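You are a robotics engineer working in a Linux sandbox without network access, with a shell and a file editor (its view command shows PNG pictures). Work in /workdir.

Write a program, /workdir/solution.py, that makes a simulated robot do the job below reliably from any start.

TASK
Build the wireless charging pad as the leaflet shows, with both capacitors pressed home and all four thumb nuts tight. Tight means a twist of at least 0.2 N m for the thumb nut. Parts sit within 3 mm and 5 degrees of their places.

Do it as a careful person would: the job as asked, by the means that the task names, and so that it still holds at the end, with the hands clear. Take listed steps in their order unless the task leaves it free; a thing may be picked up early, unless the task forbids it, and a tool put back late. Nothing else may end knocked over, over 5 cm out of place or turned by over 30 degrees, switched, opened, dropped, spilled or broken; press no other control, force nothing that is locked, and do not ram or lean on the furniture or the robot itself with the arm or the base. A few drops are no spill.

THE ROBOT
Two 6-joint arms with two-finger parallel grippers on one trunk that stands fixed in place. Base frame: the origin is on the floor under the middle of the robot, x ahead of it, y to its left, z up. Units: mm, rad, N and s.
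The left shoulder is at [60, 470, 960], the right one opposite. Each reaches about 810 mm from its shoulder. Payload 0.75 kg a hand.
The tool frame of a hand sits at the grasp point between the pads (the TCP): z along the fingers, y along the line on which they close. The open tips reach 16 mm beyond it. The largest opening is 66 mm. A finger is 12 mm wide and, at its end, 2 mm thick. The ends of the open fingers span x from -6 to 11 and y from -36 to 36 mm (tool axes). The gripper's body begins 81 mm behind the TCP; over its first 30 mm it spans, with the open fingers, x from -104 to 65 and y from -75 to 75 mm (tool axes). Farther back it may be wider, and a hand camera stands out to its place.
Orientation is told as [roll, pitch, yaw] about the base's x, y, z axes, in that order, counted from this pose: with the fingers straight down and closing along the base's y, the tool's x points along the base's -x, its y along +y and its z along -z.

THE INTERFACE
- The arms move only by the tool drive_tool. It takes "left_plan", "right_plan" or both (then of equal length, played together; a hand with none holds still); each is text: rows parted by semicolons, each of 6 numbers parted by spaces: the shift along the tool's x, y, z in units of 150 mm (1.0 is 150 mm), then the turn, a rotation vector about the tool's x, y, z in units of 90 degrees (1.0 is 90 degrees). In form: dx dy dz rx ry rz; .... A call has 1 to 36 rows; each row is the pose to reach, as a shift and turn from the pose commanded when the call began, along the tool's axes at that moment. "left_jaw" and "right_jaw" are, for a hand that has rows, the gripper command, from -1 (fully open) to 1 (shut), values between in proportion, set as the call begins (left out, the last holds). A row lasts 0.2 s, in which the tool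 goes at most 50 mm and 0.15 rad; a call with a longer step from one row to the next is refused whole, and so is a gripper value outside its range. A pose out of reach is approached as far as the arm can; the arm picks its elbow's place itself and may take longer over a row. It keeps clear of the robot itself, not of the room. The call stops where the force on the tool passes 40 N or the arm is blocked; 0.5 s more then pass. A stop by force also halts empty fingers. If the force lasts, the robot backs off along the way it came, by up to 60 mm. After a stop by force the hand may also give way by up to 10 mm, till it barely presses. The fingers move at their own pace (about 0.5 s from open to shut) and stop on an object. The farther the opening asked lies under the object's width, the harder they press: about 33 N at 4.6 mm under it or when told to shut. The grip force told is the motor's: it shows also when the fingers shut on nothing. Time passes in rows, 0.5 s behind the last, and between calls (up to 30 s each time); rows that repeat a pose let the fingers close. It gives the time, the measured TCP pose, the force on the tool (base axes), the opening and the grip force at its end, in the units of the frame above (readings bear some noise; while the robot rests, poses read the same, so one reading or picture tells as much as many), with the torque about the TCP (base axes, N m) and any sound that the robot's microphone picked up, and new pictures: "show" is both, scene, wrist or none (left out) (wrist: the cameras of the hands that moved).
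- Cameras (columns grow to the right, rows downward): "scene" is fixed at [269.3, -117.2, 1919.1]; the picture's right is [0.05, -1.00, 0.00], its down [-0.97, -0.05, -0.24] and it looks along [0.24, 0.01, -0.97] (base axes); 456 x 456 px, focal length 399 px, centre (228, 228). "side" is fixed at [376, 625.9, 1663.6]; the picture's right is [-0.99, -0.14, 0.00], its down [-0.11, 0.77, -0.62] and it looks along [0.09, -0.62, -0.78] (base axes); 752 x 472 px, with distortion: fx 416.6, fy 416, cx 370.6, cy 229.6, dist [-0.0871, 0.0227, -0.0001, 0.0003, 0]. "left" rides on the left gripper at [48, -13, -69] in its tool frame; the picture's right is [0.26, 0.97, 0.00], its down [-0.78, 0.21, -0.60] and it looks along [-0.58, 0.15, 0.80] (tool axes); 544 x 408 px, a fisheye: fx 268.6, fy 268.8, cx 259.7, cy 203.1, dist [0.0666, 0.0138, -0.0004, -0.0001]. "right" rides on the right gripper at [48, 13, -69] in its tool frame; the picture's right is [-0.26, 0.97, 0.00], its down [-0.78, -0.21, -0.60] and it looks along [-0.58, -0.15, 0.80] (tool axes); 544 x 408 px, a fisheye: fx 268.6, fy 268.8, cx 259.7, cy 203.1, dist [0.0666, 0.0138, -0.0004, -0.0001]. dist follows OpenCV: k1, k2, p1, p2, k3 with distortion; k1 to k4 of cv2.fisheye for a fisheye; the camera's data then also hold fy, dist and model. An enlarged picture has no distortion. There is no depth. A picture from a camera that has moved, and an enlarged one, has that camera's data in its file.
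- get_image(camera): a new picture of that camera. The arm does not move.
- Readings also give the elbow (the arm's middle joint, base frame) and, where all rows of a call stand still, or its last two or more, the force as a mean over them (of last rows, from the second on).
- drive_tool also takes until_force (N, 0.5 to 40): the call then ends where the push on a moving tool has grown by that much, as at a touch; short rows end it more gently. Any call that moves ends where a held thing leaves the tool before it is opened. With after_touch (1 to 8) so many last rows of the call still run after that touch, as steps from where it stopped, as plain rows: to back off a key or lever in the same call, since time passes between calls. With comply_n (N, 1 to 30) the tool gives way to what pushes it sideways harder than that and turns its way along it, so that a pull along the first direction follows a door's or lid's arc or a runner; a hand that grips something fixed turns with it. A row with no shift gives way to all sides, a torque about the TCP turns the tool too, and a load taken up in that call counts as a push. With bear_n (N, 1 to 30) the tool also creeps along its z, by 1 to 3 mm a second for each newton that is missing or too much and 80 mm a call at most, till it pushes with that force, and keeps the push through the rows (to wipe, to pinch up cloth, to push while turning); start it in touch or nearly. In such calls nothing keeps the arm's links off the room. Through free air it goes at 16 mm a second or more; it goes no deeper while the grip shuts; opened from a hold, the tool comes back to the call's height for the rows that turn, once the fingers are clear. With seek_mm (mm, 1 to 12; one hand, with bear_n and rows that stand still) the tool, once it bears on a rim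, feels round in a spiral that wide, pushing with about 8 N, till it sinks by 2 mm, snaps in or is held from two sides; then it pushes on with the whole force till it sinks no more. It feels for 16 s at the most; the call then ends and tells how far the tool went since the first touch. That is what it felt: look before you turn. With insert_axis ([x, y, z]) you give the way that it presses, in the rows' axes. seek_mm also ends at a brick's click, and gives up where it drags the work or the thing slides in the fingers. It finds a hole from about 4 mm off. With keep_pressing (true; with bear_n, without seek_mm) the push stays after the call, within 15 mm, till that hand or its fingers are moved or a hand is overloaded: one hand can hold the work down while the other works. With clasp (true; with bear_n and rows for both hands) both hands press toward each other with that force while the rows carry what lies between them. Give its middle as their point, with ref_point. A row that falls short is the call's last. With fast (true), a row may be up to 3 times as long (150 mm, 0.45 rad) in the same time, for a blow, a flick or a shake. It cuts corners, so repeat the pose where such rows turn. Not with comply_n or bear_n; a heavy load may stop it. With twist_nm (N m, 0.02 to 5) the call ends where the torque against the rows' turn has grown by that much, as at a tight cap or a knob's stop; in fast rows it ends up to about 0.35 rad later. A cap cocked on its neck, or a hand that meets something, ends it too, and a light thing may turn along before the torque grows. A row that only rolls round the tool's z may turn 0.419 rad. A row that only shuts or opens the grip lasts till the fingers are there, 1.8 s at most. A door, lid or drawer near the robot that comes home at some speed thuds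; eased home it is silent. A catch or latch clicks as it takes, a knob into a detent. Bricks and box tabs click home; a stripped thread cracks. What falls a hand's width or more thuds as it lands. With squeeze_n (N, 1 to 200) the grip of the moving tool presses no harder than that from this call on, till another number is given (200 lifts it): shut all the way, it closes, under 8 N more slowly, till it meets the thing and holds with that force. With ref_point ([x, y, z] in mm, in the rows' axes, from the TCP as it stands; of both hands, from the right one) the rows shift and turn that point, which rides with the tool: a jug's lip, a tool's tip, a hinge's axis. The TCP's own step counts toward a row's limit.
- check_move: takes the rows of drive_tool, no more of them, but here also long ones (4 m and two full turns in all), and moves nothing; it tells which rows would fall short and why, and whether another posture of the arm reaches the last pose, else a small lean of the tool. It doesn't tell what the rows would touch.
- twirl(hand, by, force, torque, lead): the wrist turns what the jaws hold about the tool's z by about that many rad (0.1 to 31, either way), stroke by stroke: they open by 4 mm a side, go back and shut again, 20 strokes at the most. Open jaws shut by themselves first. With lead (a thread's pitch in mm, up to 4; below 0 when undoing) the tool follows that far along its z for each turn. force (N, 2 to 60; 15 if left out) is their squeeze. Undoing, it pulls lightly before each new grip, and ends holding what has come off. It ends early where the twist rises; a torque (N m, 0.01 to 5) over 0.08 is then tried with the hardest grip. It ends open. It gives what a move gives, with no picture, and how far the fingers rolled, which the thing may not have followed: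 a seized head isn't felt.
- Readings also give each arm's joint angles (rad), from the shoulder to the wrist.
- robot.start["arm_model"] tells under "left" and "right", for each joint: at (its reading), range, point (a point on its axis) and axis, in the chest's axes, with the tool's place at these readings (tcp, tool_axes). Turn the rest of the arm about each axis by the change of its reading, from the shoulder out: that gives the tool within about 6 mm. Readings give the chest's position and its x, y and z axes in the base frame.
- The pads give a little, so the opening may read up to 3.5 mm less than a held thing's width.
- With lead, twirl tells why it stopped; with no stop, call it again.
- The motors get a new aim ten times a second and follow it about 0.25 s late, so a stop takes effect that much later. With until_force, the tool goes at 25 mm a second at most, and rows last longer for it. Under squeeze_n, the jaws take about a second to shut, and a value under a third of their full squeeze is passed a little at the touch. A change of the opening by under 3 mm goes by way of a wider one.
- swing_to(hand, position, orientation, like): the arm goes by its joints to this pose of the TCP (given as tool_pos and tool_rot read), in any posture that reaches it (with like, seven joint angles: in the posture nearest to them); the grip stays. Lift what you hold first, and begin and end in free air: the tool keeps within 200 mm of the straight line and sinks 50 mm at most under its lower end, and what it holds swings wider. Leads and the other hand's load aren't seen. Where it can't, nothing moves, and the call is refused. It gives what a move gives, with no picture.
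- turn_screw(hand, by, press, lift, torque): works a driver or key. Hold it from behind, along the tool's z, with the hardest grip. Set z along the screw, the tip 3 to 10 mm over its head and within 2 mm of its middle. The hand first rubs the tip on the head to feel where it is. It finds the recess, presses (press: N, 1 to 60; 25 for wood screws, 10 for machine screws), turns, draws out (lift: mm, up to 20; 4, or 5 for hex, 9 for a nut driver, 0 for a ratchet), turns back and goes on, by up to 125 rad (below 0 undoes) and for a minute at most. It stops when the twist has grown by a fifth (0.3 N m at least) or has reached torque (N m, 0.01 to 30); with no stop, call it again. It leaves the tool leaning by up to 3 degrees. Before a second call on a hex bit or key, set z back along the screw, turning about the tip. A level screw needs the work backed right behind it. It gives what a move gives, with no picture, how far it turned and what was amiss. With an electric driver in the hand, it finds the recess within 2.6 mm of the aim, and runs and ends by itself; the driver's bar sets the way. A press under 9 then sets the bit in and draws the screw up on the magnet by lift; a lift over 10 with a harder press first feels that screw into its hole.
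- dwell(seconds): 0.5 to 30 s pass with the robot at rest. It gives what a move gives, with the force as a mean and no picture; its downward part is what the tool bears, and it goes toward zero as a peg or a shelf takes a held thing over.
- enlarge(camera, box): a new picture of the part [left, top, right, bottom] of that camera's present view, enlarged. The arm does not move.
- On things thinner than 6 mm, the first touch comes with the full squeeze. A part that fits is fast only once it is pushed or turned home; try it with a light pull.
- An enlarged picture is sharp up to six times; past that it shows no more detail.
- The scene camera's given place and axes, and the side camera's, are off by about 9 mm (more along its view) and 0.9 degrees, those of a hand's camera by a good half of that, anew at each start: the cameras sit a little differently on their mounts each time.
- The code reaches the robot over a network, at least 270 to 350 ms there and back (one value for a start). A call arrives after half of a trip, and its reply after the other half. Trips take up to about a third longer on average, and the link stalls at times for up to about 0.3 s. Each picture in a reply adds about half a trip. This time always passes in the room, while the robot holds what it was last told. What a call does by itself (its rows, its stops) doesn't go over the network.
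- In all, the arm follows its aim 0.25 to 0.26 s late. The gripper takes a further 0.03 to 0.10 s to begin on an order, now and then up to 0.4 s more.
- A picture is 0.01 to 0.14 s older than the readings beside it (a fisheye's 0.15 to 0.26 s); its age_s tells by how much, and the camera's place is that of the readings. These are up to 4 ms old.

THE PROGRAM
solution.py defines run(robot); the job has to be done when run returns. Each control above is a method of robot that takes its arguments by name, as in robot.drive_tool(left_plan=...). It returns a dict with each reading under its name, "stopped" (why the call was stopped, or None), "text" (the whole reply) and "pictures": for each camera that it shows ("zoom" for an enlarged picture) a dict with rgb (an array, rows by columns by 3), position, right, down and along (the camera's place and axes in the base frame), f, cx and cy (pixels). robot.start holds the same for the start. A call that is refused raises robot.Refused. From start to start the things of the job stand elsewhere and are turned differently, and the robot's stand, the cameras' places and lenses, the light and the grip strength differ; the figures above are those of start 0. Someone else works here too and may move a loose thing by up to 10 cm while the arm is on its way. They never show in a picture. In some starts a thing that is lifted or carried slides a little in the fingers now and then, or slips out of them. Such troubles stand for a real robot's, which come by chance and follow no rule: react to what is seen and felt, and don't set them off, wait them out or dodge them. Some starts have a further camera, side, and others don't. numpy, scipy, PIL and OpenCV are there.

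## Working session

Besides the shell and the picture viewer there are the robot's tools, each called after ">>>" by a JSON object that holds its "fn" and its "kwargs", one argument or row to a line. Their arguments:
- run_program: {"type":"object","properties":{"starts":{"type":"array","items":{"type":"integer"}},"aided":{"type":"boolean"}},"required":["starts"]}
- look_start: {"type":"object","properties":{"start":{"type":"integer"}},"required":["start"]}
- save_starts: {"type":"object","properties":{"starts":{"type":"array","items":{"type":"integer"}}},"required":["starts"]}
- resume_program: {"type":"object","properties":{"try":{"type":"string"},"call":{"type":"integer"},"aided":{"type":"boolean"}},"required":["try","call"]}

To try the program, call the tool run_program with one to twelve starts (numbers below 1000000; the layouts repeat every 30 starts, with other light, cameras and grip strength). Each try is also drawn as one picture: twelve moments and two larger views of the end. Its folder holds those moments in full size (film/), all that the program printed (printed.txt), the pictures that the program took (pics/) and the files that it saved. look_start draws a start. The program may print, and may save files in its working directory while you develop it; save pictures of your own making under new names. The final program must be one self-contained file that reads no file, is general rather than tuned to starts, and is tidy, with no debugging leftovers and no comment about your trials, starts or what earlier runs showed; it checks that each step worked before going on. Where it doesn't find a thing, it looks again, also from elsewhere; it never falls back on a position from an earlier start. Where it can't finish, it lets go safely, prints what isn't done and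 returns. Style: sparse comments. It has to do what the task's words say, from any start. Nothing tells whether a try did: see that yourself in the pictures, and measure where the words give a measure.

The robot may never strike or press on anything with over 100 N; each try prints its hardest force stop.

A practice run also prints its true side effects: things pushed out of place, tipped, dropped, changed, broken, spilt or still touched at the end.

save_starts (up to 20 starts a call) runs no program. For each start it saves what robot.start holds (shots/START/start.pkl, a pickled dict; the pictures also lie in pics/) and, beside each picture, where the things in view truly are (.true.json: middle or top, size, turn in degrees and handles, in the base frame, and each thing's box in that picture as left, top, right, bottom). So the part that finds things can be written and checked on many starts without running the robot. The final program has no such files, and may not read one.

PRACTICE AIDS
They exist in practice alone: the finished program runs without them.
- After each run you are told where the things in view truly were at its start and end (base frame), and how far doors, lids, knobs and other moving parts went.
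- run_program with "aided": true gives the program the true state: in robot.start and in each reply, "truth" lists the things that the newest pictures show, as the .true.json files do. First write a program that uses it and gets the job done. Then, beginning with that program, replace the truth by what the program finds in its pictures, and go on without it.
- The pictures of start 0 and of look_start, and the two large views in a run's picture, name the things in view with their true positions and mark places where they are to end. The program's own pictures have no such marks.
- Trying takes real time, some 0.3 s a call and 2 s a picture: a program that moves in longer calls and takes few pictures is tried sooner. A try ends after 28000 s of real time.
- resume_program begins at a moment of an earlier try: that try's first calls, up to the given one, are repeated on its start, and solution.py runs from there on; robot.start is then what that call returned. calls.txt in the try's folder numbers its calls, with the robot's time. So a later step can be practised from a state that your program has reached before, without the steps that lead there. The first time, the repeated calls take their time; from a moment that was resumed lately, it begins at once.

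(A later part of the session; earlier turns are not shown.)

```bash
cd /workdir && cat src/20_sight.py src/30_parts.py
```

```text
# ---------------------------------------------------------------- shapes

# Colour as the cameras show it, and how much its brightness varies.
LOOKS = {
    'ground': ((130, 160, 160), .3), 'plate': ((150, 150, 148), .5), 'black': ((35, 35, 35), .4),
    'ferrite': ((85, 83, 83), .35), 'white': ((235, 228, 212), .25), 'steel': ((165, 168, 165), .6),
    'gold': ((170, 120, 25), .4), 'red': ((185, 50, 45), .3), 'beige': ((222, 208, 155), .25),
    'copper': ((170, 90, 50), .3), 'hole': ((65, 62, 55), .4), 'eyelet': ((125, 122, 110), .3),
    'finger': ((48, 48, 47), .4), 'tint': ((105, 145, 150), .1), 'tray': ((125, 148, 180), .3),
    'mat': ((122, 160, 142), .2), 'pink': ((220, 168, 172), .3), 'floor': ((205, 190, 165), .7),
    'unknown': ((1, 1, 1), 99.)}
LOOK_INDEX = {name: k for k, name in enumerate(LOOKS)}
OPPONENT = np.array([[1 / 3, 1 / 3, 1 / 3], [1, -1, 0], [0, -1, 1]], np.float32)
LOOK_TONE = np.log(np.array([v[0] for v in LOOKS.values()]) + 12.) @ OPPONENT.T
LOOK_SPREAD = np.array([v[1] for v in LOOKS.values()])


def block(look, x, y, z, top=None):
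    """A box between the given bounds; top gives other bounds in x and y for its upper face."""
    def ring(x, y, z):
        return [[x[0], y[0], z], [x[1], y[0], z], [x[1], y[1], z], [x[0], y[1], z]]
    return look, np.array([ring(x, y, z[0]), ring(*(top or (x, y)), z[1])], float)


def rod(look, x, y, *levels, sides=20):
    """A round, convex solid through the given (radius, height) levels."""
    a = (np.arange(sides) + .5) * 2 * PI / sides
    grow = 2 / (1 + np.cos(PI / sides))
    return look, np.array([np.c_[x + grow * r * np.cos(a), y + grow * r * np.sin(a), np.full(sides, z)] for r, z in levels])


def disc(look, x, y, radius, z, sides=16):
    return rod(look, x, y, (radius, z - .01), (radius, z + .01), sides=sides)


def placed(T, solids):
    return [(look, apply(T, rings)) for look, rings in solids]


class Shape:
    """Convex solids, each a stack of rings, with sample points along their edges."""

    def __init__(self, solids, spacing=2.):
        self.solids = solids
        self.corners = np.vstack([rings.reshape(-1, 3) for _, rings in solids])
        self.radius = np.linalg.norm(self.corners, axis=1).max()
        self.planes, self.balls, edges, first = [], [], [], 0
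        for index, (_, rings) in enumerate(solids):
            k, n = rings.shape[:2]
            after, middle = np.roll(rings, -1, 1), rings.mean((0, 1))
            sides = np.cross(after[1:] - rings[:-1], rings[1:] - after[:-1]).reshape(-1, 3)
            ends = np.cross(rings - middle, after - middle).sum(1)[[0, -1]]
            on = np.vstack([(rings[:-1] + after[1:]).reshape(-1, 3) / 2, rings[[0, -1]].mean(1)])
            normals = unit(np.vstack([sides, ends]))
            normals *= np.sign(((on - middle) * normals).sum(1))[:, None]
            self.planes.append((normals, (normals * on).sum(1)))
            self.balls.append(np.r_[middle, np.linalg.norm(rings - middle, axis=2).max()])
            corner = first + np.arange(k * n).reshape(k, n)
            face = np.vstack([np.full(n, (k - 1) * n), np.arange((k - 1) * n).reshape(k - 1, n), np.full(n, (k - 1) * n + 1)])
            a, b = np.r_[corner.ravel(), corner[:-1].ravel()], np.r_[np.roll(corner, -1, 1).ravel(), corner[1:].ravel()]
            left, right = np.r_[face[:-1].ravel(), face[1:-1].ravel()], np.r_[face[1:].ravel(), np.roll(face[1:-1], 1, 1).ravel()]
            edges.append(np.c_[a, b, np.full(len(a), index), normals[left], normals[right]])
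            first += k * n
        edges, self.balls = np.vstack(edges), np.array(self.balls)
        self.looks = np.array([LOOK_INDEX[look] for look, _ in solids])
        ends = edges[:, :2].astype(int)
        length = np.linalg.norm(np.diff(self.corners[ends], axis=1)[:, 0], axis=1)
        count = np.where(length > .3, np.ceil(length / spacing / np.maximum(1, length / 60)), 0).astype(int)
        which = np.repeat(np.arange(len(edges)), count)
        self.ends, self.share = ends[which], np.concatenate([(np.arange(c) + .5) / c for c in count if c])[:, None]
        a, b = self.corners[self.ends[:, 0]], self.corners[self.ends[:, 1]]
        self.points, self.tangents = a + (b - a) * self.share, unit(b - a)
        self.owner, self.faces = edges[which, 2].astype(int), edges[which, 3:].reshape(-1, 2, 3)

    def hit(self, eye, rays, depth):
        """Yields, solid by solid, the rays that meet it sooner than their depth says, with its normals there. Updates the depths."""
        to = self.balls[:, :3] - eye
        near = to @ rays.T > np.sqrt(np.maximum((to ** 2).sum(1) - self.balls[:, 3] ** 2, 0))[:, None]
        near[(to ** 2).sum(1) < self.balls[:, 3] ** 2] = True
        for index in np.flatnonzero(near.any(1)):
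            normals, offsets = self.planes[index]
            some = np.flatnonzero(near[index])
            slope = normals @ rays[some].T + 1e-12
            t = (offsets - normals @ eye)[:, None] / slope
            entries = np.where(slope < 0, t, -np.inf)
            entry = entries.max(0)
            good = (entry < np.where(slope < 0, np.inf, t).min(0)) & (entry > 0) & (entry < depth[some])
            if good.any():
                depth[some[good]] = entry[good]
                yield index, some[good], normals[entries[:, good].argmax(0)]


# ---------------------------------------------------------------- pictures

def tone(rgb):
    """Brightness, red less green and blue less green, as logarithms."""
    return np.log(rgb + np.float32(12)) @ OPPONENT.T


class View:
    """A picture, the camera's pose, and the shapes (with their poses) that may hide things in it."""

    def __init__(self, picture, camera, others=(), gain=(1., 1., 1.)):
        self.rgb = cv2.GaussianBlur(np.ascontiguousarray(picture['rgb'], np.uint8), (0, 0), .6)
        self.camera, self.others, self.gain = camera, list(others), np.float32(gain)
        self.focal = np.array([picture['f'], picture.get('fy', picture['f'])], float)
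        self.centre = np.array([picture['cx'], picture['cy']], float)
        self.fisheye = picture.get('model') == 'fisheye'
        self.dist = np.r_[np.array(picture['dist'] if self.fisheye else [0.])[::-1], 1.]
        self.size, self.veiled = np.array(self.rgb.shape[1::-1]), False

    def among(self, shapes):
        view = copy.copy(self)
        view.others = self.others + list(shapes)
        return view

    @property
    def eye(self):
        return self.camera[:3, 3]

    def project(self, points):
        P = (points - self.eye) @ self.camera[:3, :3]
        r = np.hypot(P[..., 0], P[..., 1]) + 1e-9
        angle = np.minimum(np.arctan2(r, P[..., 2]), 1.5)
        out = angle * np.polyval(self.dist, angle ** 2) if self.fisheye else np.tan(angle)
        return P[..., :2] * (out / r)[..., None] * self.focal + self.centre

    def rays(self, pixels):
        p = (np.asarray(pixels, float) - self.centre) / self.focal
        r = np.hypot(p[..., 0], p[..., 1]) + 1e-9
        angles = np.linspace(0, 1.5, 400)
        angle = np.interp(r, angles * np.polyval(self.dist, angles ** 2), angles) if self.fisheye else np.arctan(r)
        return np.concatenate([p * (np.sin(angle) / r)[..., None], np.cos(angle)[..., None]], -1) @ self.camera[:3, :3].T

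    def inside(self, pixels, margin=3):
        return ((pixels > margin) & (pixels < self.size - 1 - margin)).all(-1) & (np.linalg.norm((pixels - self.centre) / self.focal, axis=-1) < 1.12)

    def sample(self, pixels):
        return cv2.remap(self.rgb, pixels.astype(np.float32), None, cv2.INTER_LINEAR, borderMode=cv2.BORDER_REPLICATE) * self.gain

    def colours(self, points, slack=6.):
        """The colours at a grid of points, and which of these are in the picture with nothing known before them."""
        pixels = self.project(points)
        low, high = (np.clip(v(pixels, (0, 1)), 0, self.size) for v in (np.min, np.max))
        step = 4. if (high - low).max() > 200 else 2.
        coarse = np.dstack(np.meshgrid(*(np.arange(a - step, b + 2 * step, step) for a, b in zip(low, high))))
        depth = np.minimum(self.cast(self.rays(coarse).reshape(-1, 3), self.others)[2], 9999).reshape(coarse.shape[:2])
        depth = cv2.remap(cv2.erode(np.float32(depth), np.ones((3, 3))), np.float32((pixels - low) / step + 1), None, cv2.INTER_NEAREST)
        return self.sample(pixels), self.inside(pixels) & (depth > np.linalg.norm(points - self.eye, axis=-1) - slack)

    def cast(self, rays, shapes):
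        """For each ray: which of the shapes it meets first, the solid, the distance, its look and how far that faces up."""
        n = len(rays)
        which, solid, depth = np.full(n, -1), np.full(n, -1), np.full(n, np.inf)
        look, facing = np.full(n, LOOK_INDEX['ground']), np.ones(n)
        middle = unit(rays.sum(0))
        cone = np.arccos(min((rays @ middle).min(initial=1), 1))
        for k, (shape, T) in enumerate(shapes):
            to = T[:3, 3] - self.eye
            if norm(to) > shape.radius and np.arccos(min(unit(to) @ middle, 1)) > cone + np.arcsin(shape.radius / norm(to)):
                continue
            for index, some, normals in shape.hit(apply(inv(T), self.eye), rays @ T[:3, :3], depth):
                which[some], solid[some], look[some], facing[some] = k, index, shape.looks[index], normals @ T[2, :3]
        return which, solid, depth, look, facing


class Outline:
    """The edges of a shape that a view should show, and the change of colour across each. Doubtful ones, between
    things of like colour, may go from light to dark either way; in the hand's shade any sharp step will do."""

    def __init__(self, view, shape, T, limit=700, doubtful=False):
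        self.view, self.shape = view, shape
        self.shaded = view.veiled or doubtful and norm(T[:3, 3] - view.eye) < 200
        sight = unit(shape.points - apply(inv(T), view.eye))
        front = np.einsum('nfk,nk->nf', shape.faces, sight) < 0
        crease = front.all(1) & ((shape.faces[:, 0] * shape.faces[:, 1]).sum(1) < .8)
        across = np.cross(shape.tangents, sight)
        some = np.flatnonzero((crease | (front[:, 0] != front[:, 1])) & (np.linalg.norm(across, axis=1) > .15))
        some = some[view.inside(view.project(apply(T, shape.points[some])))]
        points, across = apply(T, shape.points[some]), unit(across[some]) @ T[:3, :3].T
        distance = np.linalg.norm(points - view.eye, axis=1)
        offsets = np.array([-1, 1, -3, 3])[:, None, None] * across * (distance[:, None] * .8 / view.focal[0])
        rays = unit(points + offsets - view.eye).reshape(-1, 3)
        which, solid, depth, look, facing = (v.reshape(4, -1) for v in view.cast(rays, [(shape, T)] + view.others))
        seen = ((which[:2] == 0) & (solid[:2] == shape.owner[some])).any(0) & (depth[:2] > distance * .93).all(0)
        seen &= ~((which > 0) & (depth < distance * .97)).any(0)
        change = LOOK_TONE[look[1]] - LOOK_TONE[look[0]]
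        change[:, 0] += .35 * (np.maximum(facing[1], 0) - np.maximum(facing[0], 0))
        spread = np.where(look[0] == look[1], .22, np.hypot(LOOK_SPREAD[look[0]], LOOK_SPREAD[look[1]]))
        spread = np.c_[spread, np.full((len(some), 2), .09)]
        sure = np.linalg.norm(change / spread, axis=1) > 1.2
        plain = np.where(look[0] == look[1], sure & (LOOK_TONE[look[0], 0] > 4.3), sure | doubtful)
        keep = np.flatnonzero(seen & (plain | self.shaded) & (spread[:, 0] < 9))
        keep = keep[np.unique(np.linspace(0, len(keep) - 1, min(len(keep), limit)).astype(int))] if len(keep) else keep
        self.index, self.change, self.spread, self.sure = some[keep], change[keep], spread[keep], sure[keep]
        self.points, self.across = shape.points[self.index], across[keep] @ T[:3, :3]
        self.tangents, self.distance = shape.tangents[self.index], distance[keep]

    def __len__(self):
        return len(self.index)

    def agreement(self, before, after):
        found, wanted = tone(after) - tone(before), self.change / self.spread
        size = np.linalg.norm(wanted, axis=1) + 1e-6
        match = (found / self.spread * wanted).sum(-1) / size
        sure = np.clip(match / (.5 * size), 0, 1) * (match / (np.linalg.norm(found / self.spread, axis=-1) + 1e-6)) ** 2
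        if self.shaded:
            step = np.linalg.norm(after - before, axis=-1) / (6 + .07 * (after + before).mean(-1))
            return np.minimum(step, 1) * (.6 + .4 * sure * self.sure)
        if self.sure.all():
            return sure
        off_colour = ((found - self.change)[..., 1:] ** 2).sum(-1)
        return np.where(self.sure, sure, .7 * np.minimum(np.abs(found[..., 0]) / .15, 1) * np.exp(-off_colour / .012))

    def scores(self, poses, width=2.):
        """A quick, rough measure of how well each of many poses suits the picture."""
        view, poses = self.view, np.array(poses)
        span = self.across * (self.distance * width / view.focal[0])[:, None]
        colours = []
        for side in (-1, 1):
            points = (self.points + side * span) @ poses[:, :3, :3].transpose(0, 2, 1) + poses[:, None, :3, 3]
            colours.append(view.sample(view.project(points)))
        return self.agreement(*colours).mean(1)

    def search(self, T, reach):
        """Looks across each edge for the step in colour that suits it best."""
        view, points = self.view, apply(T, self.points)
        pixels = view.project(points)
        along = unit(view.project(points + .1 * self.tangents @ T[:3, :3].T) - pixels)
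        normal = along[:, ::-1] * (1, -1)
        normal *= np.sign(((view.project(points + .1 * self.across @ T[:3, :3].T) - pixels) * normal).sum(1))[:, None]
        steps = np.arange(-np.ceil(reach) - 2.5, np.ceil(reach) + 2.6, .5)
        line = pixels[:, None] + steps[:, None] * normal[:, None]
        colour = np.mean([view.sample(line + k * along[:, None]) for k in steps_to(1 + self.shaded, 1)], 0)
        slope = np.linalg.norm(colour[:, 2:] - colour[:, :-2], axis=2)
        before, here, after = slope[:, 2:-4], slope[:, 3:-3], slope[:, 4:-2]
        merit = self.agreement(colour[:, 1:-7].transpose(1, 0, 2), colour[:, 7:-1].transpose(1, 0, 2)).T
        merit *= (here >= before) & (here > after) & (here > 3 - self.shaded)
        if self.shaded:
            merit *= here > 1.5 * ndimage.minimum_filter1d(slope, 13, mode='nearest')[:, 3:-3]
        best = (merit * (1 + .2 * here / (here.max(1, keepdims=True) + 1)) / (1 + (steps[4:-4] / reach) ** 2)).argmax(1)
        pick = np.arange(len(best)), best
        fine = .25 * (after - before)[pick] / np.maximum((2 * here - before - after)[pick], 1e-6)
        self.normal, self.merit = normal, np.where(merit[pick] > .2, merit[pick], 0)
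        self.found = pixels + normal * (steps[4:-4][best] + np.clip(fine, -.25, .25))[:, None]

    def errors(self, T):
        """Each edge's distance from what was found, and its slope by a shift and a turn of the shape."""
        points = apply(T, self.points)
        pixels = self.view.project(points + .05 * np.vstack([np.zeros(3), np.eye(3)])[:, None])
        slope = ((pixels[1:] - pixels[0]) * self.normal).sum(2).T / .05
        return ((self.found - pixels[0]) * self.normal).sum(1), np.c_[slope, np.cross(points - T[:3, 3], slope)]


def grid(*axes):
    return np.array(list(itertools.product(*axes)), float)


def steps_to(limit, step):
    return np.arange(-(limit // step), limit // step + 1) * step


def belief(*spreads):
    """The weight of a guess at a pose that is good to the given shifts and turns."""
    return np.diag(1 / np.array(spreads, float) ** 2)


class Fit:
    """A shape's pose that suits the edges in some views; support is the share of them that was found."""

    def __init__(self, views, shape, guess, prior, reach=8., start=None, doubtful=False):
        T = guess if start is None else start
        self.pose, self.support, self.count, self.weight, self.outlines = T, 0., 0, prior, []
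        for reaches in ([reach, reach * .7, reach * .45], [3., 2., 2.]):
            outlines = [o for o in (Outline(view, shape, T, doubtful=doubtful) for view in views) if len(o)]
            if sum(map(len, outlines)) < 8:
                return
            for width in np.maximum(reaches, 2.):
                for outline in outlines:
                    outline.search(T, width)
                merit = np.concatenate([o.merit for o in outlines])
                for _ in range(3):
                    error, slope = (np.concatenate(v) for v in zip(*(o.errors(T) for o in outlines)))
                    trust = merit / (1 + (error / (.3 * width)) ** 2) ** 2
                    trust /= (1 + len(error) / 100) * (width / 4) ** 2
                    weight = slope.T @ (slope * trust[:, None]) + prior
                    T = nudged(T, np.linalg.solve(weight, slope.T @ (trust * error) - prior @ difference(T, guess)))
        self.pose, self.weight, self.outlines, self.count = T, weight, outlines, len(error)
        self.support = float(np.mean((merit > 0) * np.exp(-(error / 1.2) ** 2)))


# ---------------------------------------------------------------- the things

PLATE, STUD_TOP = 11., 57.
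STUDS = [(-70., 74.), (-70., -74.), (70., 74.), (70., -74.)]
POCKETS = [flat(0, 0, 0, PI / 6 + k * PI / 3) @ flat(47, 0, 0) for k in range(6)]
PLATE_CORNERS = np.array([[-90., -90, 0], [138, -90, 0], [138, 90, 0], [-90, 90, 0]])
FRONT_EDGE, LANE = -220., 130.
WORK_X, OVERHANG = 390., 12.
NUT_WIDTH, PITCH, STEPS_A_TURN = 24.7, 1., 48


def base_solids():
    """The origin is on the plate's top under the post; x points to the sockets."""
    solids = [block('plate', (-89.4, 136.6), (-89.1, 89.1), (-1.5, 0)), rod('white', 0, 0, (10, 0), (10, 28), (7, 30))]
    bracket = [block('black', (25.35, 27.95), (-10.45, 10.45), (0, 4.8), ((26, 27.95), (-10.45, 10.45)))]
    bracket += [block('black', (15, 27.95), (7.85 * s, 10.45 * s), (0, 4.8), ((15, 27.95), (8.5 * s, 10.45 * s))) for s in (-1, 1)]
    for pocket in POCKETS:
        solids += placed(pocket, bracket) + placed(pocket @ flat(0, 0, 0, PI), bracket)
    for x, y in STUDS:
        solids.append(rod('steel', x, y, (3, 0), (3, 55), (2, STUD_TOP), sides=10))
    for s in (-1, 1):
        solids += [rod('white', 96, 16 * s, (6.1, 0), (6.1, 12), sides=14),
                   rod('gold', 96, 16 * s, (2.9, 12), (2.9, 21.8), (1.9, 22.8), sides=10),
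                   block('black', (111.7, 128.3), (60 * s - 21.3, 60 * s + 21.3), (0, 6.9))]
    return solids


def tray_solids(y0, y1):
    """The trays, the bench and the backdrop have their origin on the bench, midway between the trays."""
    return ([block('tray', (-169, 139), (y0 + 1, y1 - 1), (0, 5))]
            + [block('tray', x, (y0, y1), (0, 11)) for x in ((-170, -167), (137, 140))]
            + [block('tray', (-170, 140), y, (0, 11)) for y in ((y0, y0 + 3), (y1 - 3, y1))])


def backdrop_solids():
    """The leaflet, the trays of leads and the cloth, which are only to be kept clear of."""
    return [block('unknown', (168, 420), (-212, 212), (0, 270), ((305, 420), (-212, 212))),
            block('unknown', (262, 420), (-470, 470), (0, 20)), rod('unknown', 255, 665, (170, 0), (130, 50))]


def fingers(width):
    wedge = block('finger', (-16, 16.6), (4, 19.8), (-25, 16), ((-1.2, 8.7), (0, 1.7)))
    knuckle = block('unknown', (-22, 22), (4.5, 38), (-36, -23), ((-16.5, 17.2), (3, 21)))
    root = block('unknown', (-30, 22), (4.5, 38), (-70, -36))
    return Shape([s for side in (-1, 1) for s in placed(pose((0, side * width / 2, 0), np.diag([1, side, 1])), [wedge, knuckle, root])], 1.)


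def coil_solids():
    solids = [rod('copper', 0, 0, (69.4, 3.6), (69.4, 4.8), (68.4, 5.8), sides=40), rod('beige', 0, 0, (74, 0), (74, 3.6), sides=40),
              disc('beige', 0, 0, 28.5, 5.8, 28), rod('beige', 0, 0, (17.8, 3.6), (17.8, 24), sides=24),
              disc('hole', 0, 0, 10.6, 24, 20), block('beige', (70, 106), (-27.8, 27.8), (0, 3.2))]
    return solids + [disc('eyelet', 96, y, 7, 3.7) for y in (-16, 16)]


BASE = Shape(base_solids())
TRAYS = [Shape(tray_solids(LANE, 400) + [block('pink', (x - 12, x + 12), (332, 382), (5, 13)) for x in (25, 95)], 3.),
         Shape(tray_solids(-400, -LANE) + [block('pink', (-26.5, 108.5), (y - 4.5, y + 4.5), (5, 19)) for y in (-220, -310)]
               + [rod('black', x, -178 - 58 * k, (2.4, 5), (2.4, 15), sides=8) for x in (-85, -137) for k in range(4)], 3.)]
TABLE = Shape([block('mat', (FRONT_EDGE, 420), (-800, 800), (-1, 0))], .5)
FLOOR = Shape([block('floor', (-2000, 0), (-2000, 2000), (-101, -100))], 50.)
BACKDROP = Shape(backdrop_solids(), 50.)
STAND = Shape([block('unknown', (0, 176), (-700, 700), (BENCH, 838))], 100.)
PINCH = np.array([3.7, 0., 16.])
HALF_TURNS = [pose(R=R) for R in (np.eye(3), rot_z(PI), rot_x(PI), rot_y(PI))]
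SPINS = [flat(0, 0, 0, a) for a in np.arange(24) * PI / 12]


def pinches(closing, width, depths, leans, centres=((0, 0, 0),)):
    """Grasps as (tool in the part's frame, width, cost). The jaws close along y of the given axes; the tips
    pass the centre by the depth. Later depths and centres are the less favoured."""
    return [(pose(centre, closing @ rot_y(lean) @ DOWN) @ pose(UP * depth - PINCH), width, .5 * i + .7 * (j > 0))
            for lean in leans for i, depth in enumerate(depths) for j, centre in enumerate(centres)]


class Kind:
    """A kind of part. Its first solid is the one to look for, by its hue and by whether it is light or dark.
    turns leave it as it is; rests are the directions in it that can point up; entry is the height over
    a seat at which it first meets the base, stop that to which it slides freely, and slack how far it may be off as it enters."""

    def __init__(self, name, solids, hue, shade, turns, rests, grasps, seats, entry, stop, slack, weight):
        self.name, self.shape, self.hue, self.shade = name, Shape(solids, 1.), hue, shade
        self.turns, self.rests, self.seats = np.array(turns), np.array(rests, float), seats
        self.grasps, self.widths, self.costs = (np.array(v) for v in zip(*grasps))
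        self.entry, self.stop, self.slack, self.weight = entry, stop, slack, weight
        self.round = len(turns) >= len(SPINS)

    def lying(self, up):
        """Its pose on the level z = 0 with that direction up."""
        R = rot_exp(unit(np.cross(up, UP)) * np.arccos(up[2])) if up[2] > -.99 else rot_x(PI)
        return pose(-UP * (self.shape.corners @ up).min(), R)

    def nearest(self, T, like):
        """Of the poses in which it is the same as in T, the one nearest to another."""
        T = max(T @ self.turns, key=lambda P: np.sum(P[:3, :3] * like[:3, :3]))
        return T @ flat(0, 0, 0, yaw_of(inv(T) @ like)) if self.round else T


ALL_ROUND, UPRIGHT = np.arange(-180, 180, 7.5) * DEG, steps_to(48, 6) * DEG
ALONG_X, ALONG_Y = rot_z(PI / 2), np.eye(3)
BAR = Kind(
    'ferrite bar', [block('ferrite', (-24.9, 24.9), (-7.4, 7.4), (-5.9, 5.9))], 'grey', -1, HALF_TURNS, [UP, (0, 1, 0)],
    pinches(ALONG_Y, 15, (4, 2, -.5), UPRIGHT, [(0, 0, 0), (6, 0, 0), (-6, 0, 0)])
    + pinches(rot_x(PI / 2), 12, (4, 2), UPRIGHT) + pinches(ALONG_X, 50, (3.5, 1.5), steps_to(90, 7.5) * DEG),
    [raised(T, 6) for T in POCKETS], 4.8, 0., .9, .45)
COIL = Kind(
    'coil', coil_solids(), 'copper', 0, [np.eye(4)], [UP],
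    [g for spin in SPINS for g in pinches(spin[:3, :3], 35.5, (6, 3), steps_to(40, 8) * DEG, [(0, 0, 15)])],
    [flat(0, 0, 12)], 18., 0., 1.8, 2.5)
CAPACITOR = Kind(
    'capacitor', [block('red', (-20.8, 20.8), (-9.75, 9.75), (-14.8, 14.8))]
    + [block('steel', (x - 1, x + 1), (-2.5, 2.5), (-21, -14.8)) for x in (-15, 15)], 'red', 0, HALF_TURNS[:2],
    [UP, (0, 1, 0), (1, 0, 0), -UP],
    pinches(ALONG_X, 42, (7, 3, -3), ALL_ROUND) + pinches(ALONG_Y, 20, (7, 3, -3), ALL_ROUND),
    [flat(120, y, 22, PI / 2) for y in (-60, 60)], 6., 0., .9, .3)
SPACER = Kind(
    'spacer', [rod('white', 0, 0, (7.95, -20), (7.95, 20))] + [disc('eyelet', 0, 0, 3.6, z) for z in (-20, 20)], 'grey', 1,
    [spin @ flip for spin in SPINS for flip in HALF_TURNS[::2]], [UP, (1, 0, 0)],
    pinches(ALONG_Y, 16, (5, 2.5, -4), steps_to(90, 6) * DEG),
    [flat(x, y, 20) for x, y in STUDS], STUD_TOP, 0., 1.1, .1)
COVER = Kind(
    'cover', [block('black', (-6.8, 6.8), (-24.4, 24.4), (4, 21.5)), block('tint', (-84, 84), (-88, 88), (0, 4))], 'grey', -1,
    HALF_TURNS[:2], [UP],
    pinches(ALONG_X, 16, (6, 3), UPRIGHT, [(0, 0, 13)]) + pinches(ALONG_Y, 50, (6, 3), UPRIGHT, [(0, 0, 13)]),
    [flat(0, 0, 40)], 17., 0., 1.5, 1.4)
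NUT = Kind(
    'thumb nut', [rod('gold', 0, 0, (12.3, -3), (12.3, 7), sides=24), rod('gold', 0, 0, (7, -7), (7, -3), sides=16)]
    + [disc('black', 0, 0, 3.3, z) for z in (-7, 7)], 'gold', 0, SPINS, [UP],
    pinches(ALONG_Y, NUT_WIDTH, (5, 3, 0), ALL_ROUND, [(0, 0, 2)]),
    [flat(x, y, 51) for x, y in STUDS], 13., 7., 1.1, .3)
CAPACITOR_BODY, HANDLE = Shape(CAPACITOR.shape.solids[:1]), Shape(COVER.shape.solids[:1])
LEAFLET_ORDER = [BAR, COIL, CAPACITOR, SPACER, COVER, NUT]
POST_GRASPS = np.array([T for spin in SPINS for T, _, _ in pinches(spin[:3, :3], 20, (6,), UPRIGHT, [(0, 0, 16)])])


class Part:
    """One part: where it is, and once it is in place, its seat on the base."""

    def __init__(self, kind, T, lies_flat=True):
        self.kind, self.pose, self.flat = kind, T, lies_flat
        self.seat, self.height, self.tight, self.misses, self.fresh = None, 0., False, [], False
```

```bash
cd /workdir && cat src/70_work.py | head -430
```

```text
# ---------------------------------------------------------------- the job

LOOK_HEIGHT, HOVER = 45., 4.


class Grip:
    """A part in a hand: the hold in which it was taken, its pose in the tool's frame, and by how much the camera misjudges that."""

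    def __init__(self, part, hold, held):
        self.arm, self.part, self.hold, self.held = hold.arm, part, hold, held
        self.skew, self.seen = np.eye(4), False

    def tool_for(self, T):
        return T @ inv(self.held)

    def lost(self):
        return self.arm.width < self.hold.width - 6

    def learn_skew(self, fit, eye):
        """While the part still rests, its height and pitch are better known than they can be seen."""
        tool, spread = self.arm.tool, np.array([.3, .003] if self.part.flat else [.6, .012])
        sight, pitch = np.r_[unit(apply(tool, PINCH) - eye), 0, 0, 0], np.r_[0, 0, 0, tool[:3, 1]]
        doubt = np.linalg.inv(fit.weight) + np.outer(sight, sight) + np.outer(pitch, pitch) * 1e-4
        known = np.array([np.r_[UP, 0, 0, 0], pitch])
        miss = known @ difference(self.hold.part, fit.pose)
        if abs(miss[0]) < 3 and abs(miss[1]) < .04:
            step = doubt @ known.T @ np.linalg.solve(known @ doubt @ known.T + np.diag(spread ** 2), miss)
            self.skew = inv(tool) @ nudged(fit.pose, step) @ inv(fit.pose) @ tool
            log('skew', miss * (1, 57.3), step * K)


class Target:
    """Where a seat truly lies, about the place at which it is seen, going by the tries that missed it."""

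    SPOTS = grid(steps_to(2.7, .3), steps_to(2.7, .3), [0])

    def __init__(self, slack):
        self.slack, self.odds = slack, np.exp(-(self.SPOTS ** 2).sum(1) / .8)

    def missed_at(self, miss):
        self.odds *= np.clip(np.linalg.norm(self.SPOTS[:, :2] - miss[:2], axis=1) / self.slack - .35, .1, 1)

    def best(self):
        distances = np.linalg.norm(self.SPOTS - self.SPOTS[:, None], axis=2)
        return self.SPOTS[(np.exp(-(distances / self.slack) ** 2) @ self.odds).argmax()]


def sits(kind, T, place, within=2.):
    """Whether a part in that pose is in its place, as far as it slides freely."""
    miss = difference(T, kind.nearest(place, T))
    return norm(miss[:2]) < within and miss[2] < kind.stop + 1.8 and norm(miss[3:]) < (.1 if kind.round else .055)


class Job(Scout):
    def __init__(self, robot):
        super().__init__(robot)
        self.grip, self.shaken = None, False

    def reach_for(self, arm, tool, opening):
        for _ in range(3):
            arm.home_in(raised(tool, 22), 22, jaw=opening)
            if gap(arm.tool, tool) < 1.3:
                break
        arm.sink(arm.tool[2, 3] - tool[2, 3])
        if arm.tool[2, 3] - tool[2, 3] > 1.3:
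            arm.sink(min(arm.tool[2, 3] - tool[2, 3], 3))
        log('reached', difference(arm.tool, tool) * K)
        if not alike(arm.tool, tool, 5., .06):
            raise Trouble('the fingers met something')

    def close_on(self, arm, width, squeeze=200, **options):
        arm.set_jaws(0., squeeze_n=squeeze, **options)
        log('shut', arm.width, 'of', width, arm.reply[arm.side + '_grip_force'])
        if not -3.2 < arm.width - width < 1.5:
            raise Trouble('the jaws did not close on what was meant')

    def let_go(self, arm, opening):
        arm.relax()
        arm.load, self.grip = 0., None
        arm.set_jaws(opening)
        arm.rise(55, look=True)
        return view_from(arm)

    def side_view(self, arm, point, tool):
        """A look at the point from well aside of where the camera is with the tool in that pose."""
        poses = np.array([looking_at(arm, point, 175, turn, high=0.) for turn in steps_to(2.1, .3)])
        sights = unit((np.array([tool, *poses]) @ arm.mount)[:, :3, 3] - point)
        roll = np.abs(arm.joints_for(poses)[:, 5] - arm.joints_for(tool)[5])
        return self.look_from(arm, poses[(strain(arm, poses) + 12 * np.maximum(sights[1:] @ sights[0], .78) + .3 * roll).argmin()])

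    def approach(self, part, hold):
        """Looks at a part from over its grasp. False if the grasp has to be planned anew."""
        arm, before = hold.arm, part.pose
        views = [] if part.flat else [self.side_view(arm, before[:3, 3], raised(hold.tool, LOOK_HEIGHT))]
        if not self.refit(part, [self.visit(arm, within_reach(arm.side, raised(hold.tool, LOOK_HEIGHT)), jaw=66.)] + views):
            self.find_again(part)
            return False
        after = part.kind.nearest(part.pose, before)
        hold.part, hold.tool = (after @ inv(before) @ T for T in (hold.part, hold.tool))
        return alike(after, before, 3., .1)

    def take(self, part, hold):
        arm = hold.arm
        part.misses.append(hold.tool)
        self.reach_for(arm, hold.tool, hold.opening)
        held = inv(arm.tool) @ hold.part
        held[1, 3] = (inv(hold.tool) @ hold.part)[1, 3]
        self.close_on(arm, hold.width, look=True)
        part.misses.pop()
        self.grip = Grip(part, hold, held)
        self.fit_held(resting=True)
        arm.load = part.kind.weight
        arm.rise(LOOK_HEIGHT)
        self.check_grip()

    def check_grip(self):
        grip = self.grip
        if grip.lost():
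            raise Trouble('a %s slipped out of the hand' % grip.part.kind.name)
        grip.part.pose = grip.arm.tool @ grip.held

    def fit_held(self, resting=False):
        """Sees how the part sits in the hand."""
        self.check_grip()
        grip = self.grip
        arm, part, kind, seen = grip.arm, grip.part, grip.part.kind, inv(grip.skew) @ grip.held
        tool, view, guess = arm.tool, view_from(arm).among(self.bench.shapes(part)), arm.tool @ seen
        axes, spin = np.kron(np.eye(2), tool[:3, :3]), np.r_[0, 0, 0, guess[:3, 2]] * .06 * (kind.round or kind is COIL)
        prior = np.linalg.inv(axes @ np.diag([1.2, .3, 1.2, .008, .05, .008]) ** 2 @ axes.T + np.outer(spin, spin))
        fit = Fit([view], kind.shape, guess, prior, 4., doubtful=True)
        if fit.support < .7:
            slips = [difference(tool @ shifted(about(PINCH - 4 * UP, rot_y(a * DEG)), (x, 0, z)) @ seen, guess)
                     for x, z, a in grid(steps_to(7.5, 1.5), steps_to(7.5, 1.5), steps_to(24, 3))]
            other = Fit([view], kind.shape, roughly(view, kind.shape, guess, slips), prior, 5., doubtful=True)
            fit = other if other.support > fit.support + .12 else fit
        still = Fit([view], kind.shape, guess, prior * 400, 3., doubtful=True)
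        shift = np.linalg.norm(view.project(apply(fit.pose, kind.shape.points)) - view.project(apply(guess, kind.shape.points)), axis=1)
        changed = resting or not grip.seen or np.mean(shift ** 2) > 1.2 and fit.support > still.support + .12
        log('held %.2f/%.2f' % (fit.support, still.support), fit.count, 'px %.1f' % np.mean(shift ** 2) ** .5, 'NEW' if changed else '', difference(inv(tool) @ fit.pose, seen) * K, 'w %.1f' % arm.width)
        snap('held', fit, kind, guess, [view], tool=tool)
        if changed and fit.support > .35:
            if resting:
                grip.learn_skew(fit, view.eye)
            grip.held, grip.seen = grip.skew @ inv(tool) @ fit.pose, True
            part.pose = tool @ grip.held

    def hold_at(self, places, prices=0.):
        """The best way to bring the held part to one of some places, or None."""
        grip = self.grip
        ways = Ways([grip.arm], self.bench.relief(grip.part), grip.part.kind, places, inv(grip.held)[None], np.array([grip.hold.width]))
        costs = ways.cost[:, 0, 0] + prices
        return ways.hold(costs.argmin(), 0, 0) if costs.min(initial=NEVER) < NEVER else None

    def set_down(self, hold):
        grip = self.grip
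        arm, part = grip.arm, grip.part
        self.visit(arm, raised(grip.tool_for(hold.part), 28), grip)
        self.fit_held()
        goal = grip.tool_for(hold.part)
        arm.home_in(raised(goal, 6), 6)
        arm.sink(arm.tool[2, 3] - goal[2, 3] + 2)
        log('down', difference(arm.tool, goal) * K)
        part.pose, part.misses = shifted(hold.part, (arm.tool - goal)[:3, 3] * (1, 1, 0)), []
        part.flat = part.flat or not alike(hold.part, grip.hold.part, 3., .1)
        if not self.refit(part, [self.let_go(arm, hold.opening)]):
            self.find_again(part)

    def set_aside(self):
        """Sets the held part down wherever there is room, or else where it was."""
        arm, part = self.grip.arm, self.grip.part
        spots = [lambda p, easy=easy: stretch(arm, p, easy) + np.linalg.norm(p - part.pose[:3, 3], axis=1) / 250 for easy in (400., 520.)]
        self.set_down(self.hold_at(*parking_places(self.bench.relief(part), self.bench.surfaces(), part.kind, spots, 5)) or self.grip.hold)

    def sight_seat(self, seat):
        """From the newest picture: the tool's pose for the held part in its seat."""
        self.fit_held()
        return self.grip.tool_for(self.fit_base(view_from(self.grip.arm)) @ seat)

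    def line_up(self, seat, offset):
        """Brings the held part just over its seat."""
        arm, kind = self.grip.arm, self.grip.part.kind
        goal = self.sight_seat(seat)
        for attempt in range(4):
            arm.home_in(shifted(goal, offset + UP * (kind.entry + HOVER)), min(kind.entry, 12) + HOVER, look=True)
            goal = self.sight_seat(seat)
            miss = difference(arm.tool, shifted(goal, offset))
            log('lined up', offset[:2], miss * K)
            if norm(miss[:2]) + abs(miss[5]) * kind.shape.radius * (not kind.round) < kind.slack + .1 * attempt and norm(miss[3:5]) < .03:
                break
        return goal

    def lower(self, goal):
        """Lowers the held part step by step. Tells whether it went in, and how far off it was as it met the seat."""
        arm, kind = self.grip.arm, self.grip.part.kind
        aimed = height = arm.tool[2, 3] - goal[2, 3]
        step, give, miss = height - kind.entry + 4.5, 2.5, difference(arm.tool, goal)
        while True:
            arm.sink(step)
            aimed, height = aimed - step, arm.tool[2, 3] - goal[2, 3]
            log('lower', aimed, difference(arm.tool, goal) * K, np.array(arm.reply[arm.side + '_wrist_force']))
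            if height - aimed > give or aimed < kind.stop - 1 and height < kind.stop + .8:
                return height < kind.stop + 2, miss
            step, give = min(max(aimed - kind.stop + 1.5, 2.), 6. if height > kind.entry - 18 else 14.), 5.

    def press_home(self, goal):
        """As lower, for a capacitor: pushes it harder and harder till it clicks."""
        arm = self.grip.arm
        arm.sink(arm.tool[2, 3] - goal[2, 3] - 3.5)
        miss = difference(arm.tool, goal)
        for _ in range(7):
            log('press', difference(arm.tool, goal) * K, np.array(arm.reply[arm.side + '_wrist_force']))
            if not arm.clicked:
                arm.push_harder(-2.5 * UP)
        return arm.clicked or arm.tool[2, 3] - goal[2, 3] < 2, miss

    def seat(self, hold, seat):
        """Puts the held part in its seat and looks whether it is."""
        grip, bench = self.grip, self.bench
        arm, part, kind = grip.arm, grip.part, grip.part.kind
        turned, target = seat @ kind.nearest(np.eye(4), inv(bench.base @ seat) @ hold.part), Target(kind.slack)
        self.visit(arm, raised(grip.tool_for(bench.base @ turned), kind.entry + HOVER + 25), grip)
        arm.clicked = False
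        for _ in range(6):
            goal = self.line_up(turned, target.best())
            entered, miss = self.press_home(goal) if kind is CAPACITOR else self.lower(goal)
            if entered and not arm.clicked:
                arm.drive([arm.aim], look=True)
                goal = self.sight_seat(turned)
                log('in', difference(part.pose, goal @ grip.held) * K)
                entered = sits(kind, part.pose, goal @ grip.held, 3.5)
            if entered:
                part.pose, part.flat = arm.tool @ grip.held, False
                return self.inspect(part, seat, self.let_go(arm, hold.opening))
            target.missed_at(miss)
            arm.rise(goal[2, 3] + kind.entry + HOVER + 18 - arm.tool[2, 3], look=True)
        bench.misses.append(goal)
        self.set_aside()

    def seen_in(self, part, seat, views):
        """Counts the part as in the seat if the views show it there."""
        bench, kind, bases = self.bench, part.kind, [self.fit_base(view) for view in views]
        views = [view.among(bench.shapes(part)) for view in views]
        for view, base in zip(views, bases):
            view.camera = bench.base @ inv(base) @ view.camera
        place = bench.base @ seat
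        guess = raised(kind.nearest(place, part.pose), kind.stop)
        fits = [Fit(views, kind.shape, guess, belief(2, 2, 3, .06, .06, .06), reach, doubtful=True) for reach in (3., 6.)]
        fit = max(fits, key=lambda fit: fit.support + .04 * sits(kind, fit.pose, place))
        log('inspect', kind.name, '%.2f' % fit.support, fit.count, difference(fit.pose, kind.nearest(place, fit.pose)) * K)
        snap('inspect', fit, kind, guess, views)
        if fit.support < .4 or not sits(kind, fit.pose, place):
            return False
        found = inv(bench.base) @ fit.pose
        part.seat = flat(*found[:2, 3], seat[2, 3], yaw_of(found)) if kind in (COIL, COVER) else seat
        part.pose, part.height, bench.just_found = bench.base @ part.seat, found[2, 3] - seat[2, 3], False
        return True

    def inspect(self, part, seat, view):
        views = [view, self.side_view(view.arm, part.pose[:3, 3], view.arm.tool)]
        if not self.seen_in(part, seat, views):
            more = self.look_round(part.pose[:3, 3])
            if not self.seen_in(part, seat, views + more):
                self.find_again(part, more)

    def carry(self, part, take, leave, seat=None):
        log('carry', part.kind.name, show(take), '->', show(leave), 'seat' if seat is not None else 'stop')
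        if not self.approach(part, take):
            return
        self.take(part, take)
        if not alike(self.grip.tool_for(leave.part), leave.tool, 3., .07):
            leave = self.hold_at([leave.part])
        if leave is None:
            self.set_aside()
        elif seat is None:
            self.set_down(leave)
        else:
            self.seat(leave, seat)

    def make_room(self, part):
        """Moves the nearest neighbour of a part that can't be taken."""
        bench = self.bench
        if not self.refit(part, self.look_round(part.pose[:3, 3])):
            return self.find_again(part)
        if bench.next_carry(self.arms, part.kind)[1] is None:
            near = [(Shape([rod('unknown', 0, 0, (120, 0), (120, 30))], 100.), flat(*part.pose[:2, 3], BENCH))]
            for other in sorted(bench.loose(), key=lambda other: gap(other.pose, part.pose))[1:4]:
                take, leave = bench.carry_aside(self.arms, other, near)
                if take and gap(other.pose, part.pose) < 90 + other.kind.shape.radius:
                    return self.carry(other, take, leave)
            raise Trouble('a %s is out of reach' % part.kind.name)

    def recover(self):
        """After a mishap: empties the hand and lifts it."""
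        for arm in self.arms:
            grip = self.grip if self.grip and self.grip.arm is arm else None
            holding = grip and not grip.lost()
            if grip and not holding:
                self.grip, arm.load = None, 0.
            if not arm.parked:
                if not holding:
                    arm.set_jaws(min(arm.width + 10, 66.))
                arm.rise(70 if arm.tool[2, 3] < BENCH + 170 else 0)
            if not arm.synced:
                arm.sync()
            if holding:
                self.set_aside()
            elif grip:
                grip.part.pose = arm.tool @ grip.held
                self.find_again(grip.part)
        if self.bench.lost:
            self.find_base_again()

    def persist(self, done, step, tries, what):
        """Repeats a step until its work is done."""
        for left in range(tries, -1, -1):
            try:
                if self.shaken:
                    self.recover()
                    self.shaken = False
                if done():
                    return
                if overdue(self): break  # dev
                checkpoint(self)
                if left:
                    step()
            except (Trouble, self.robot.Refused, ValueError, np.linalg.LinAlgError) as trouble:
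                log('TROUBLE', trouble if isinstance(trouble, Trouble) else traceback.format_exc())
                self.shaken = True
        raise Trouble(what)

    def clear_lane(self, goal):
        bench = self.bench
        lane = bench.lane_to(goal)
        for part in bench.in_the_way(lane, 6):
            take, leave = bench.carry_aside(self.arms, part, lane)
            if take:
                return self.carry(part, take, leave)
        self.make_room(part)

    def slide_base(self, goal):
        """Slides the base over the bench by its post, or by the cover's handle once that is fast."""
        bench = self.bench
        cover = next((part for part in bench.parts if part.kind is COVER and part.seat is not None), None)
        grasps, width = (cover.seat @ COVER.grasps[COVER.widths < 20], 16.) if cover else (POST_GRASPS, 20.)
        room, _ = crowding(bench.relief(), bench.base @ grasps, np.full(len(grasps), width + 10))
        costs = np.array([room + strain(arm, bench.base @ grasps) + strain(arm, goal @ grasps) for arm in self.arms])
        which, best = np.unravel_index(costs.argmin(), costs.shape)
        arm, grasp = self.arms[which], grasps[best]
        log('slide', arm.side, costs.min(), difference(goal, bench.base) * K)
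        if costs.min() >= NEVER:
            raise Trouble('the base is out of reach')
        base = self.fit_base(self.visit(arm, raised(bench.base @ grasp, LOOK_HEIGHT), jaw=66.))
        self.reach_for(arm, base @ grasp, width + 16)
        held, shift = inv(arm.tool) @ base, difference(goal, bench.base)
        self.close_on(arm, width)
        count, lead = int(norm(shift[:3]) / 30) + 2, np.zeros(6)
        for k in [*range(1, count + 1), count]:
            place = nudged(base, shift * k / count) @ inv(held)
            arm.move(nudged(place, lead), 8., push=6 * unit(shift[:3]))
            lead = np.clip(lead + difference(place, arm.tool) * (.8, .8, 0, 0, 0, .5), -25, 25)
            log('sliding', difference(arm.tool, place) * K, lead * K)
            bench.move_base(level_base(arm.tool @ held))
        self.fit_base(self.let_go(arm, width + 16))

    def mount_next(self, kind):
        bench = self.bench
        slack = [part for part in bench.parts if part.kind is NUT and part.seat is not None and not part.tight]
        if slack:
            return self.tighten(slack[0])
        if not bench.loose(kind):
            return self.search(kind)
        part, take, leave, seat = bench.next_carry(self.arms, kind)
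        if take is None:
            self.make_room(part)
        else:
            self.carry(part, take, leave, seat)

    def sight_nut(self, nut, view):
        """The base as the view shows it, and how high the nut stands over its seat."""
        base = self.fit_base(view)
        seat, view, prior = base @ nut.seat, view.among(self.bench.shapes(nut)), belief(.05, .05, 3, .002, .002, .002)
        fit = Fit([view], NUT.shape, raised(seat, nut.height), prior, 5., doubtful=True)
        if fit.support < .6:
            fit = max((Fit([view], NUT.shape, raised(seat, z), prior, 5., doubtful=True) for z in (0, 3, 6)), key=lambda fit: fit.support)
        log('nut %.2f' % fit.support, fit.count, 'seen %.2f expected %.2f' % (fit.pose[2, 3] - seat[2, 3], nut.height))
        snap('nut', fit, NUT, seat, [view])
        height = fit.pose[2, 3] - seat[2, 3] if fit.support > .5 else nut.height
        nut.height += min(.4 * (height - nut.height), .2)
        return base, height

    def clinch(self, nut, arm, poses):
        """Turns the nut with the hardest grip, on past where the twist has risen, so that the jaws slip. Gives the poses gone through."""
        self.close_on(arm, NUT_WIDTH)
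        twists, high, k = [0.], [], 0
        while k < len(poses) - 1 and not nut.tight:
            ahead = poses[k + 1:k + (2 if max(twists[-2:]) > .17 else 3)]
            arm.follow(ahead)
            k += len(ahead)
            twists.append(np.dot(arm.reply[arm.side + '_moment'], arm.tool[:3, 2]) / arm.tool[2, 2])
            high += [k] * int(twists[-1] > .22)
            nut.tight = len(high) > 2 and k > high[0] + 5
        log('clinch', k, *['%d' % (100 * v) for v in twists[1:]], 'tight' * nut.tight, 'g %.0f' % arm.reply[arm.side + '_grip_force'], difference(arm.tool, poses[k]) * K)
        return poses[:k + 1]

    def tighten(self, nut):
        """Runs a nut down with a light grip, stroke by stroke, and clinches it."""
        arm, stroke = self.bench.best_stroke(self.arms, nut)
        pace, opening = 2 if stroke[0][2, 2] < -.99 else 1, NUT_WIDTH + 14
        log('tighten', arm.side, len(stroke), 'lean %.0f' % (np.arccos(min(-stroke[0][2, 2], 1)) / DEG))
        base, _ = self.sight_nut(nut, self.visit(arm, raised(self.bench.base @ stroke[0], LOOK_HEIGHT), jaw=66.))
        self.reach_for(arm, base @ stroke[0], opening)
        for _ in range(4 + 8 * STEPS_A_TURN // len(stroke)):
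            poses = [raised(T, -2 * PITCH * k / STEPS_A_TURN) for k, T in enumerate(base @ stroke)]
            if nut.height > .5:
                poses = poses[:int((nut.height - .25) / PITCH * STEPS_A_TURN)]
                nut.height -= PITCH * (len(poses) - 1) / STEPS_A_TURN
                arm.follow(poses[:1] * 3 + poses[::pace] + poses[-1:], jaw=NUT_WIDTH - 2.6, fast=True)
                log('spun', len(poses), difference(arm.tool, poses[-1]) * K, 'g %.0f' % arm.reply[arm.side + '_grip_force'])
            else:
                poses, nut.height = self.clinch(nut, arm, poses), 0.
            if nut.tight:
                break
            arm.follow(poses[-1:] * 2 + poses[::-1 - pace] + poses[:1], jaw=opening, fast=True, look=True)
            base, _ = self.sight_nut(nut, view_from(arm))
        clinched, nut.tight = nut.tight, False
        nut.tight = self.sight_nut(nut, self.let_go(arm, opening))[1] < 1.5 and clinched
        probe(self, nut)  # dev
```

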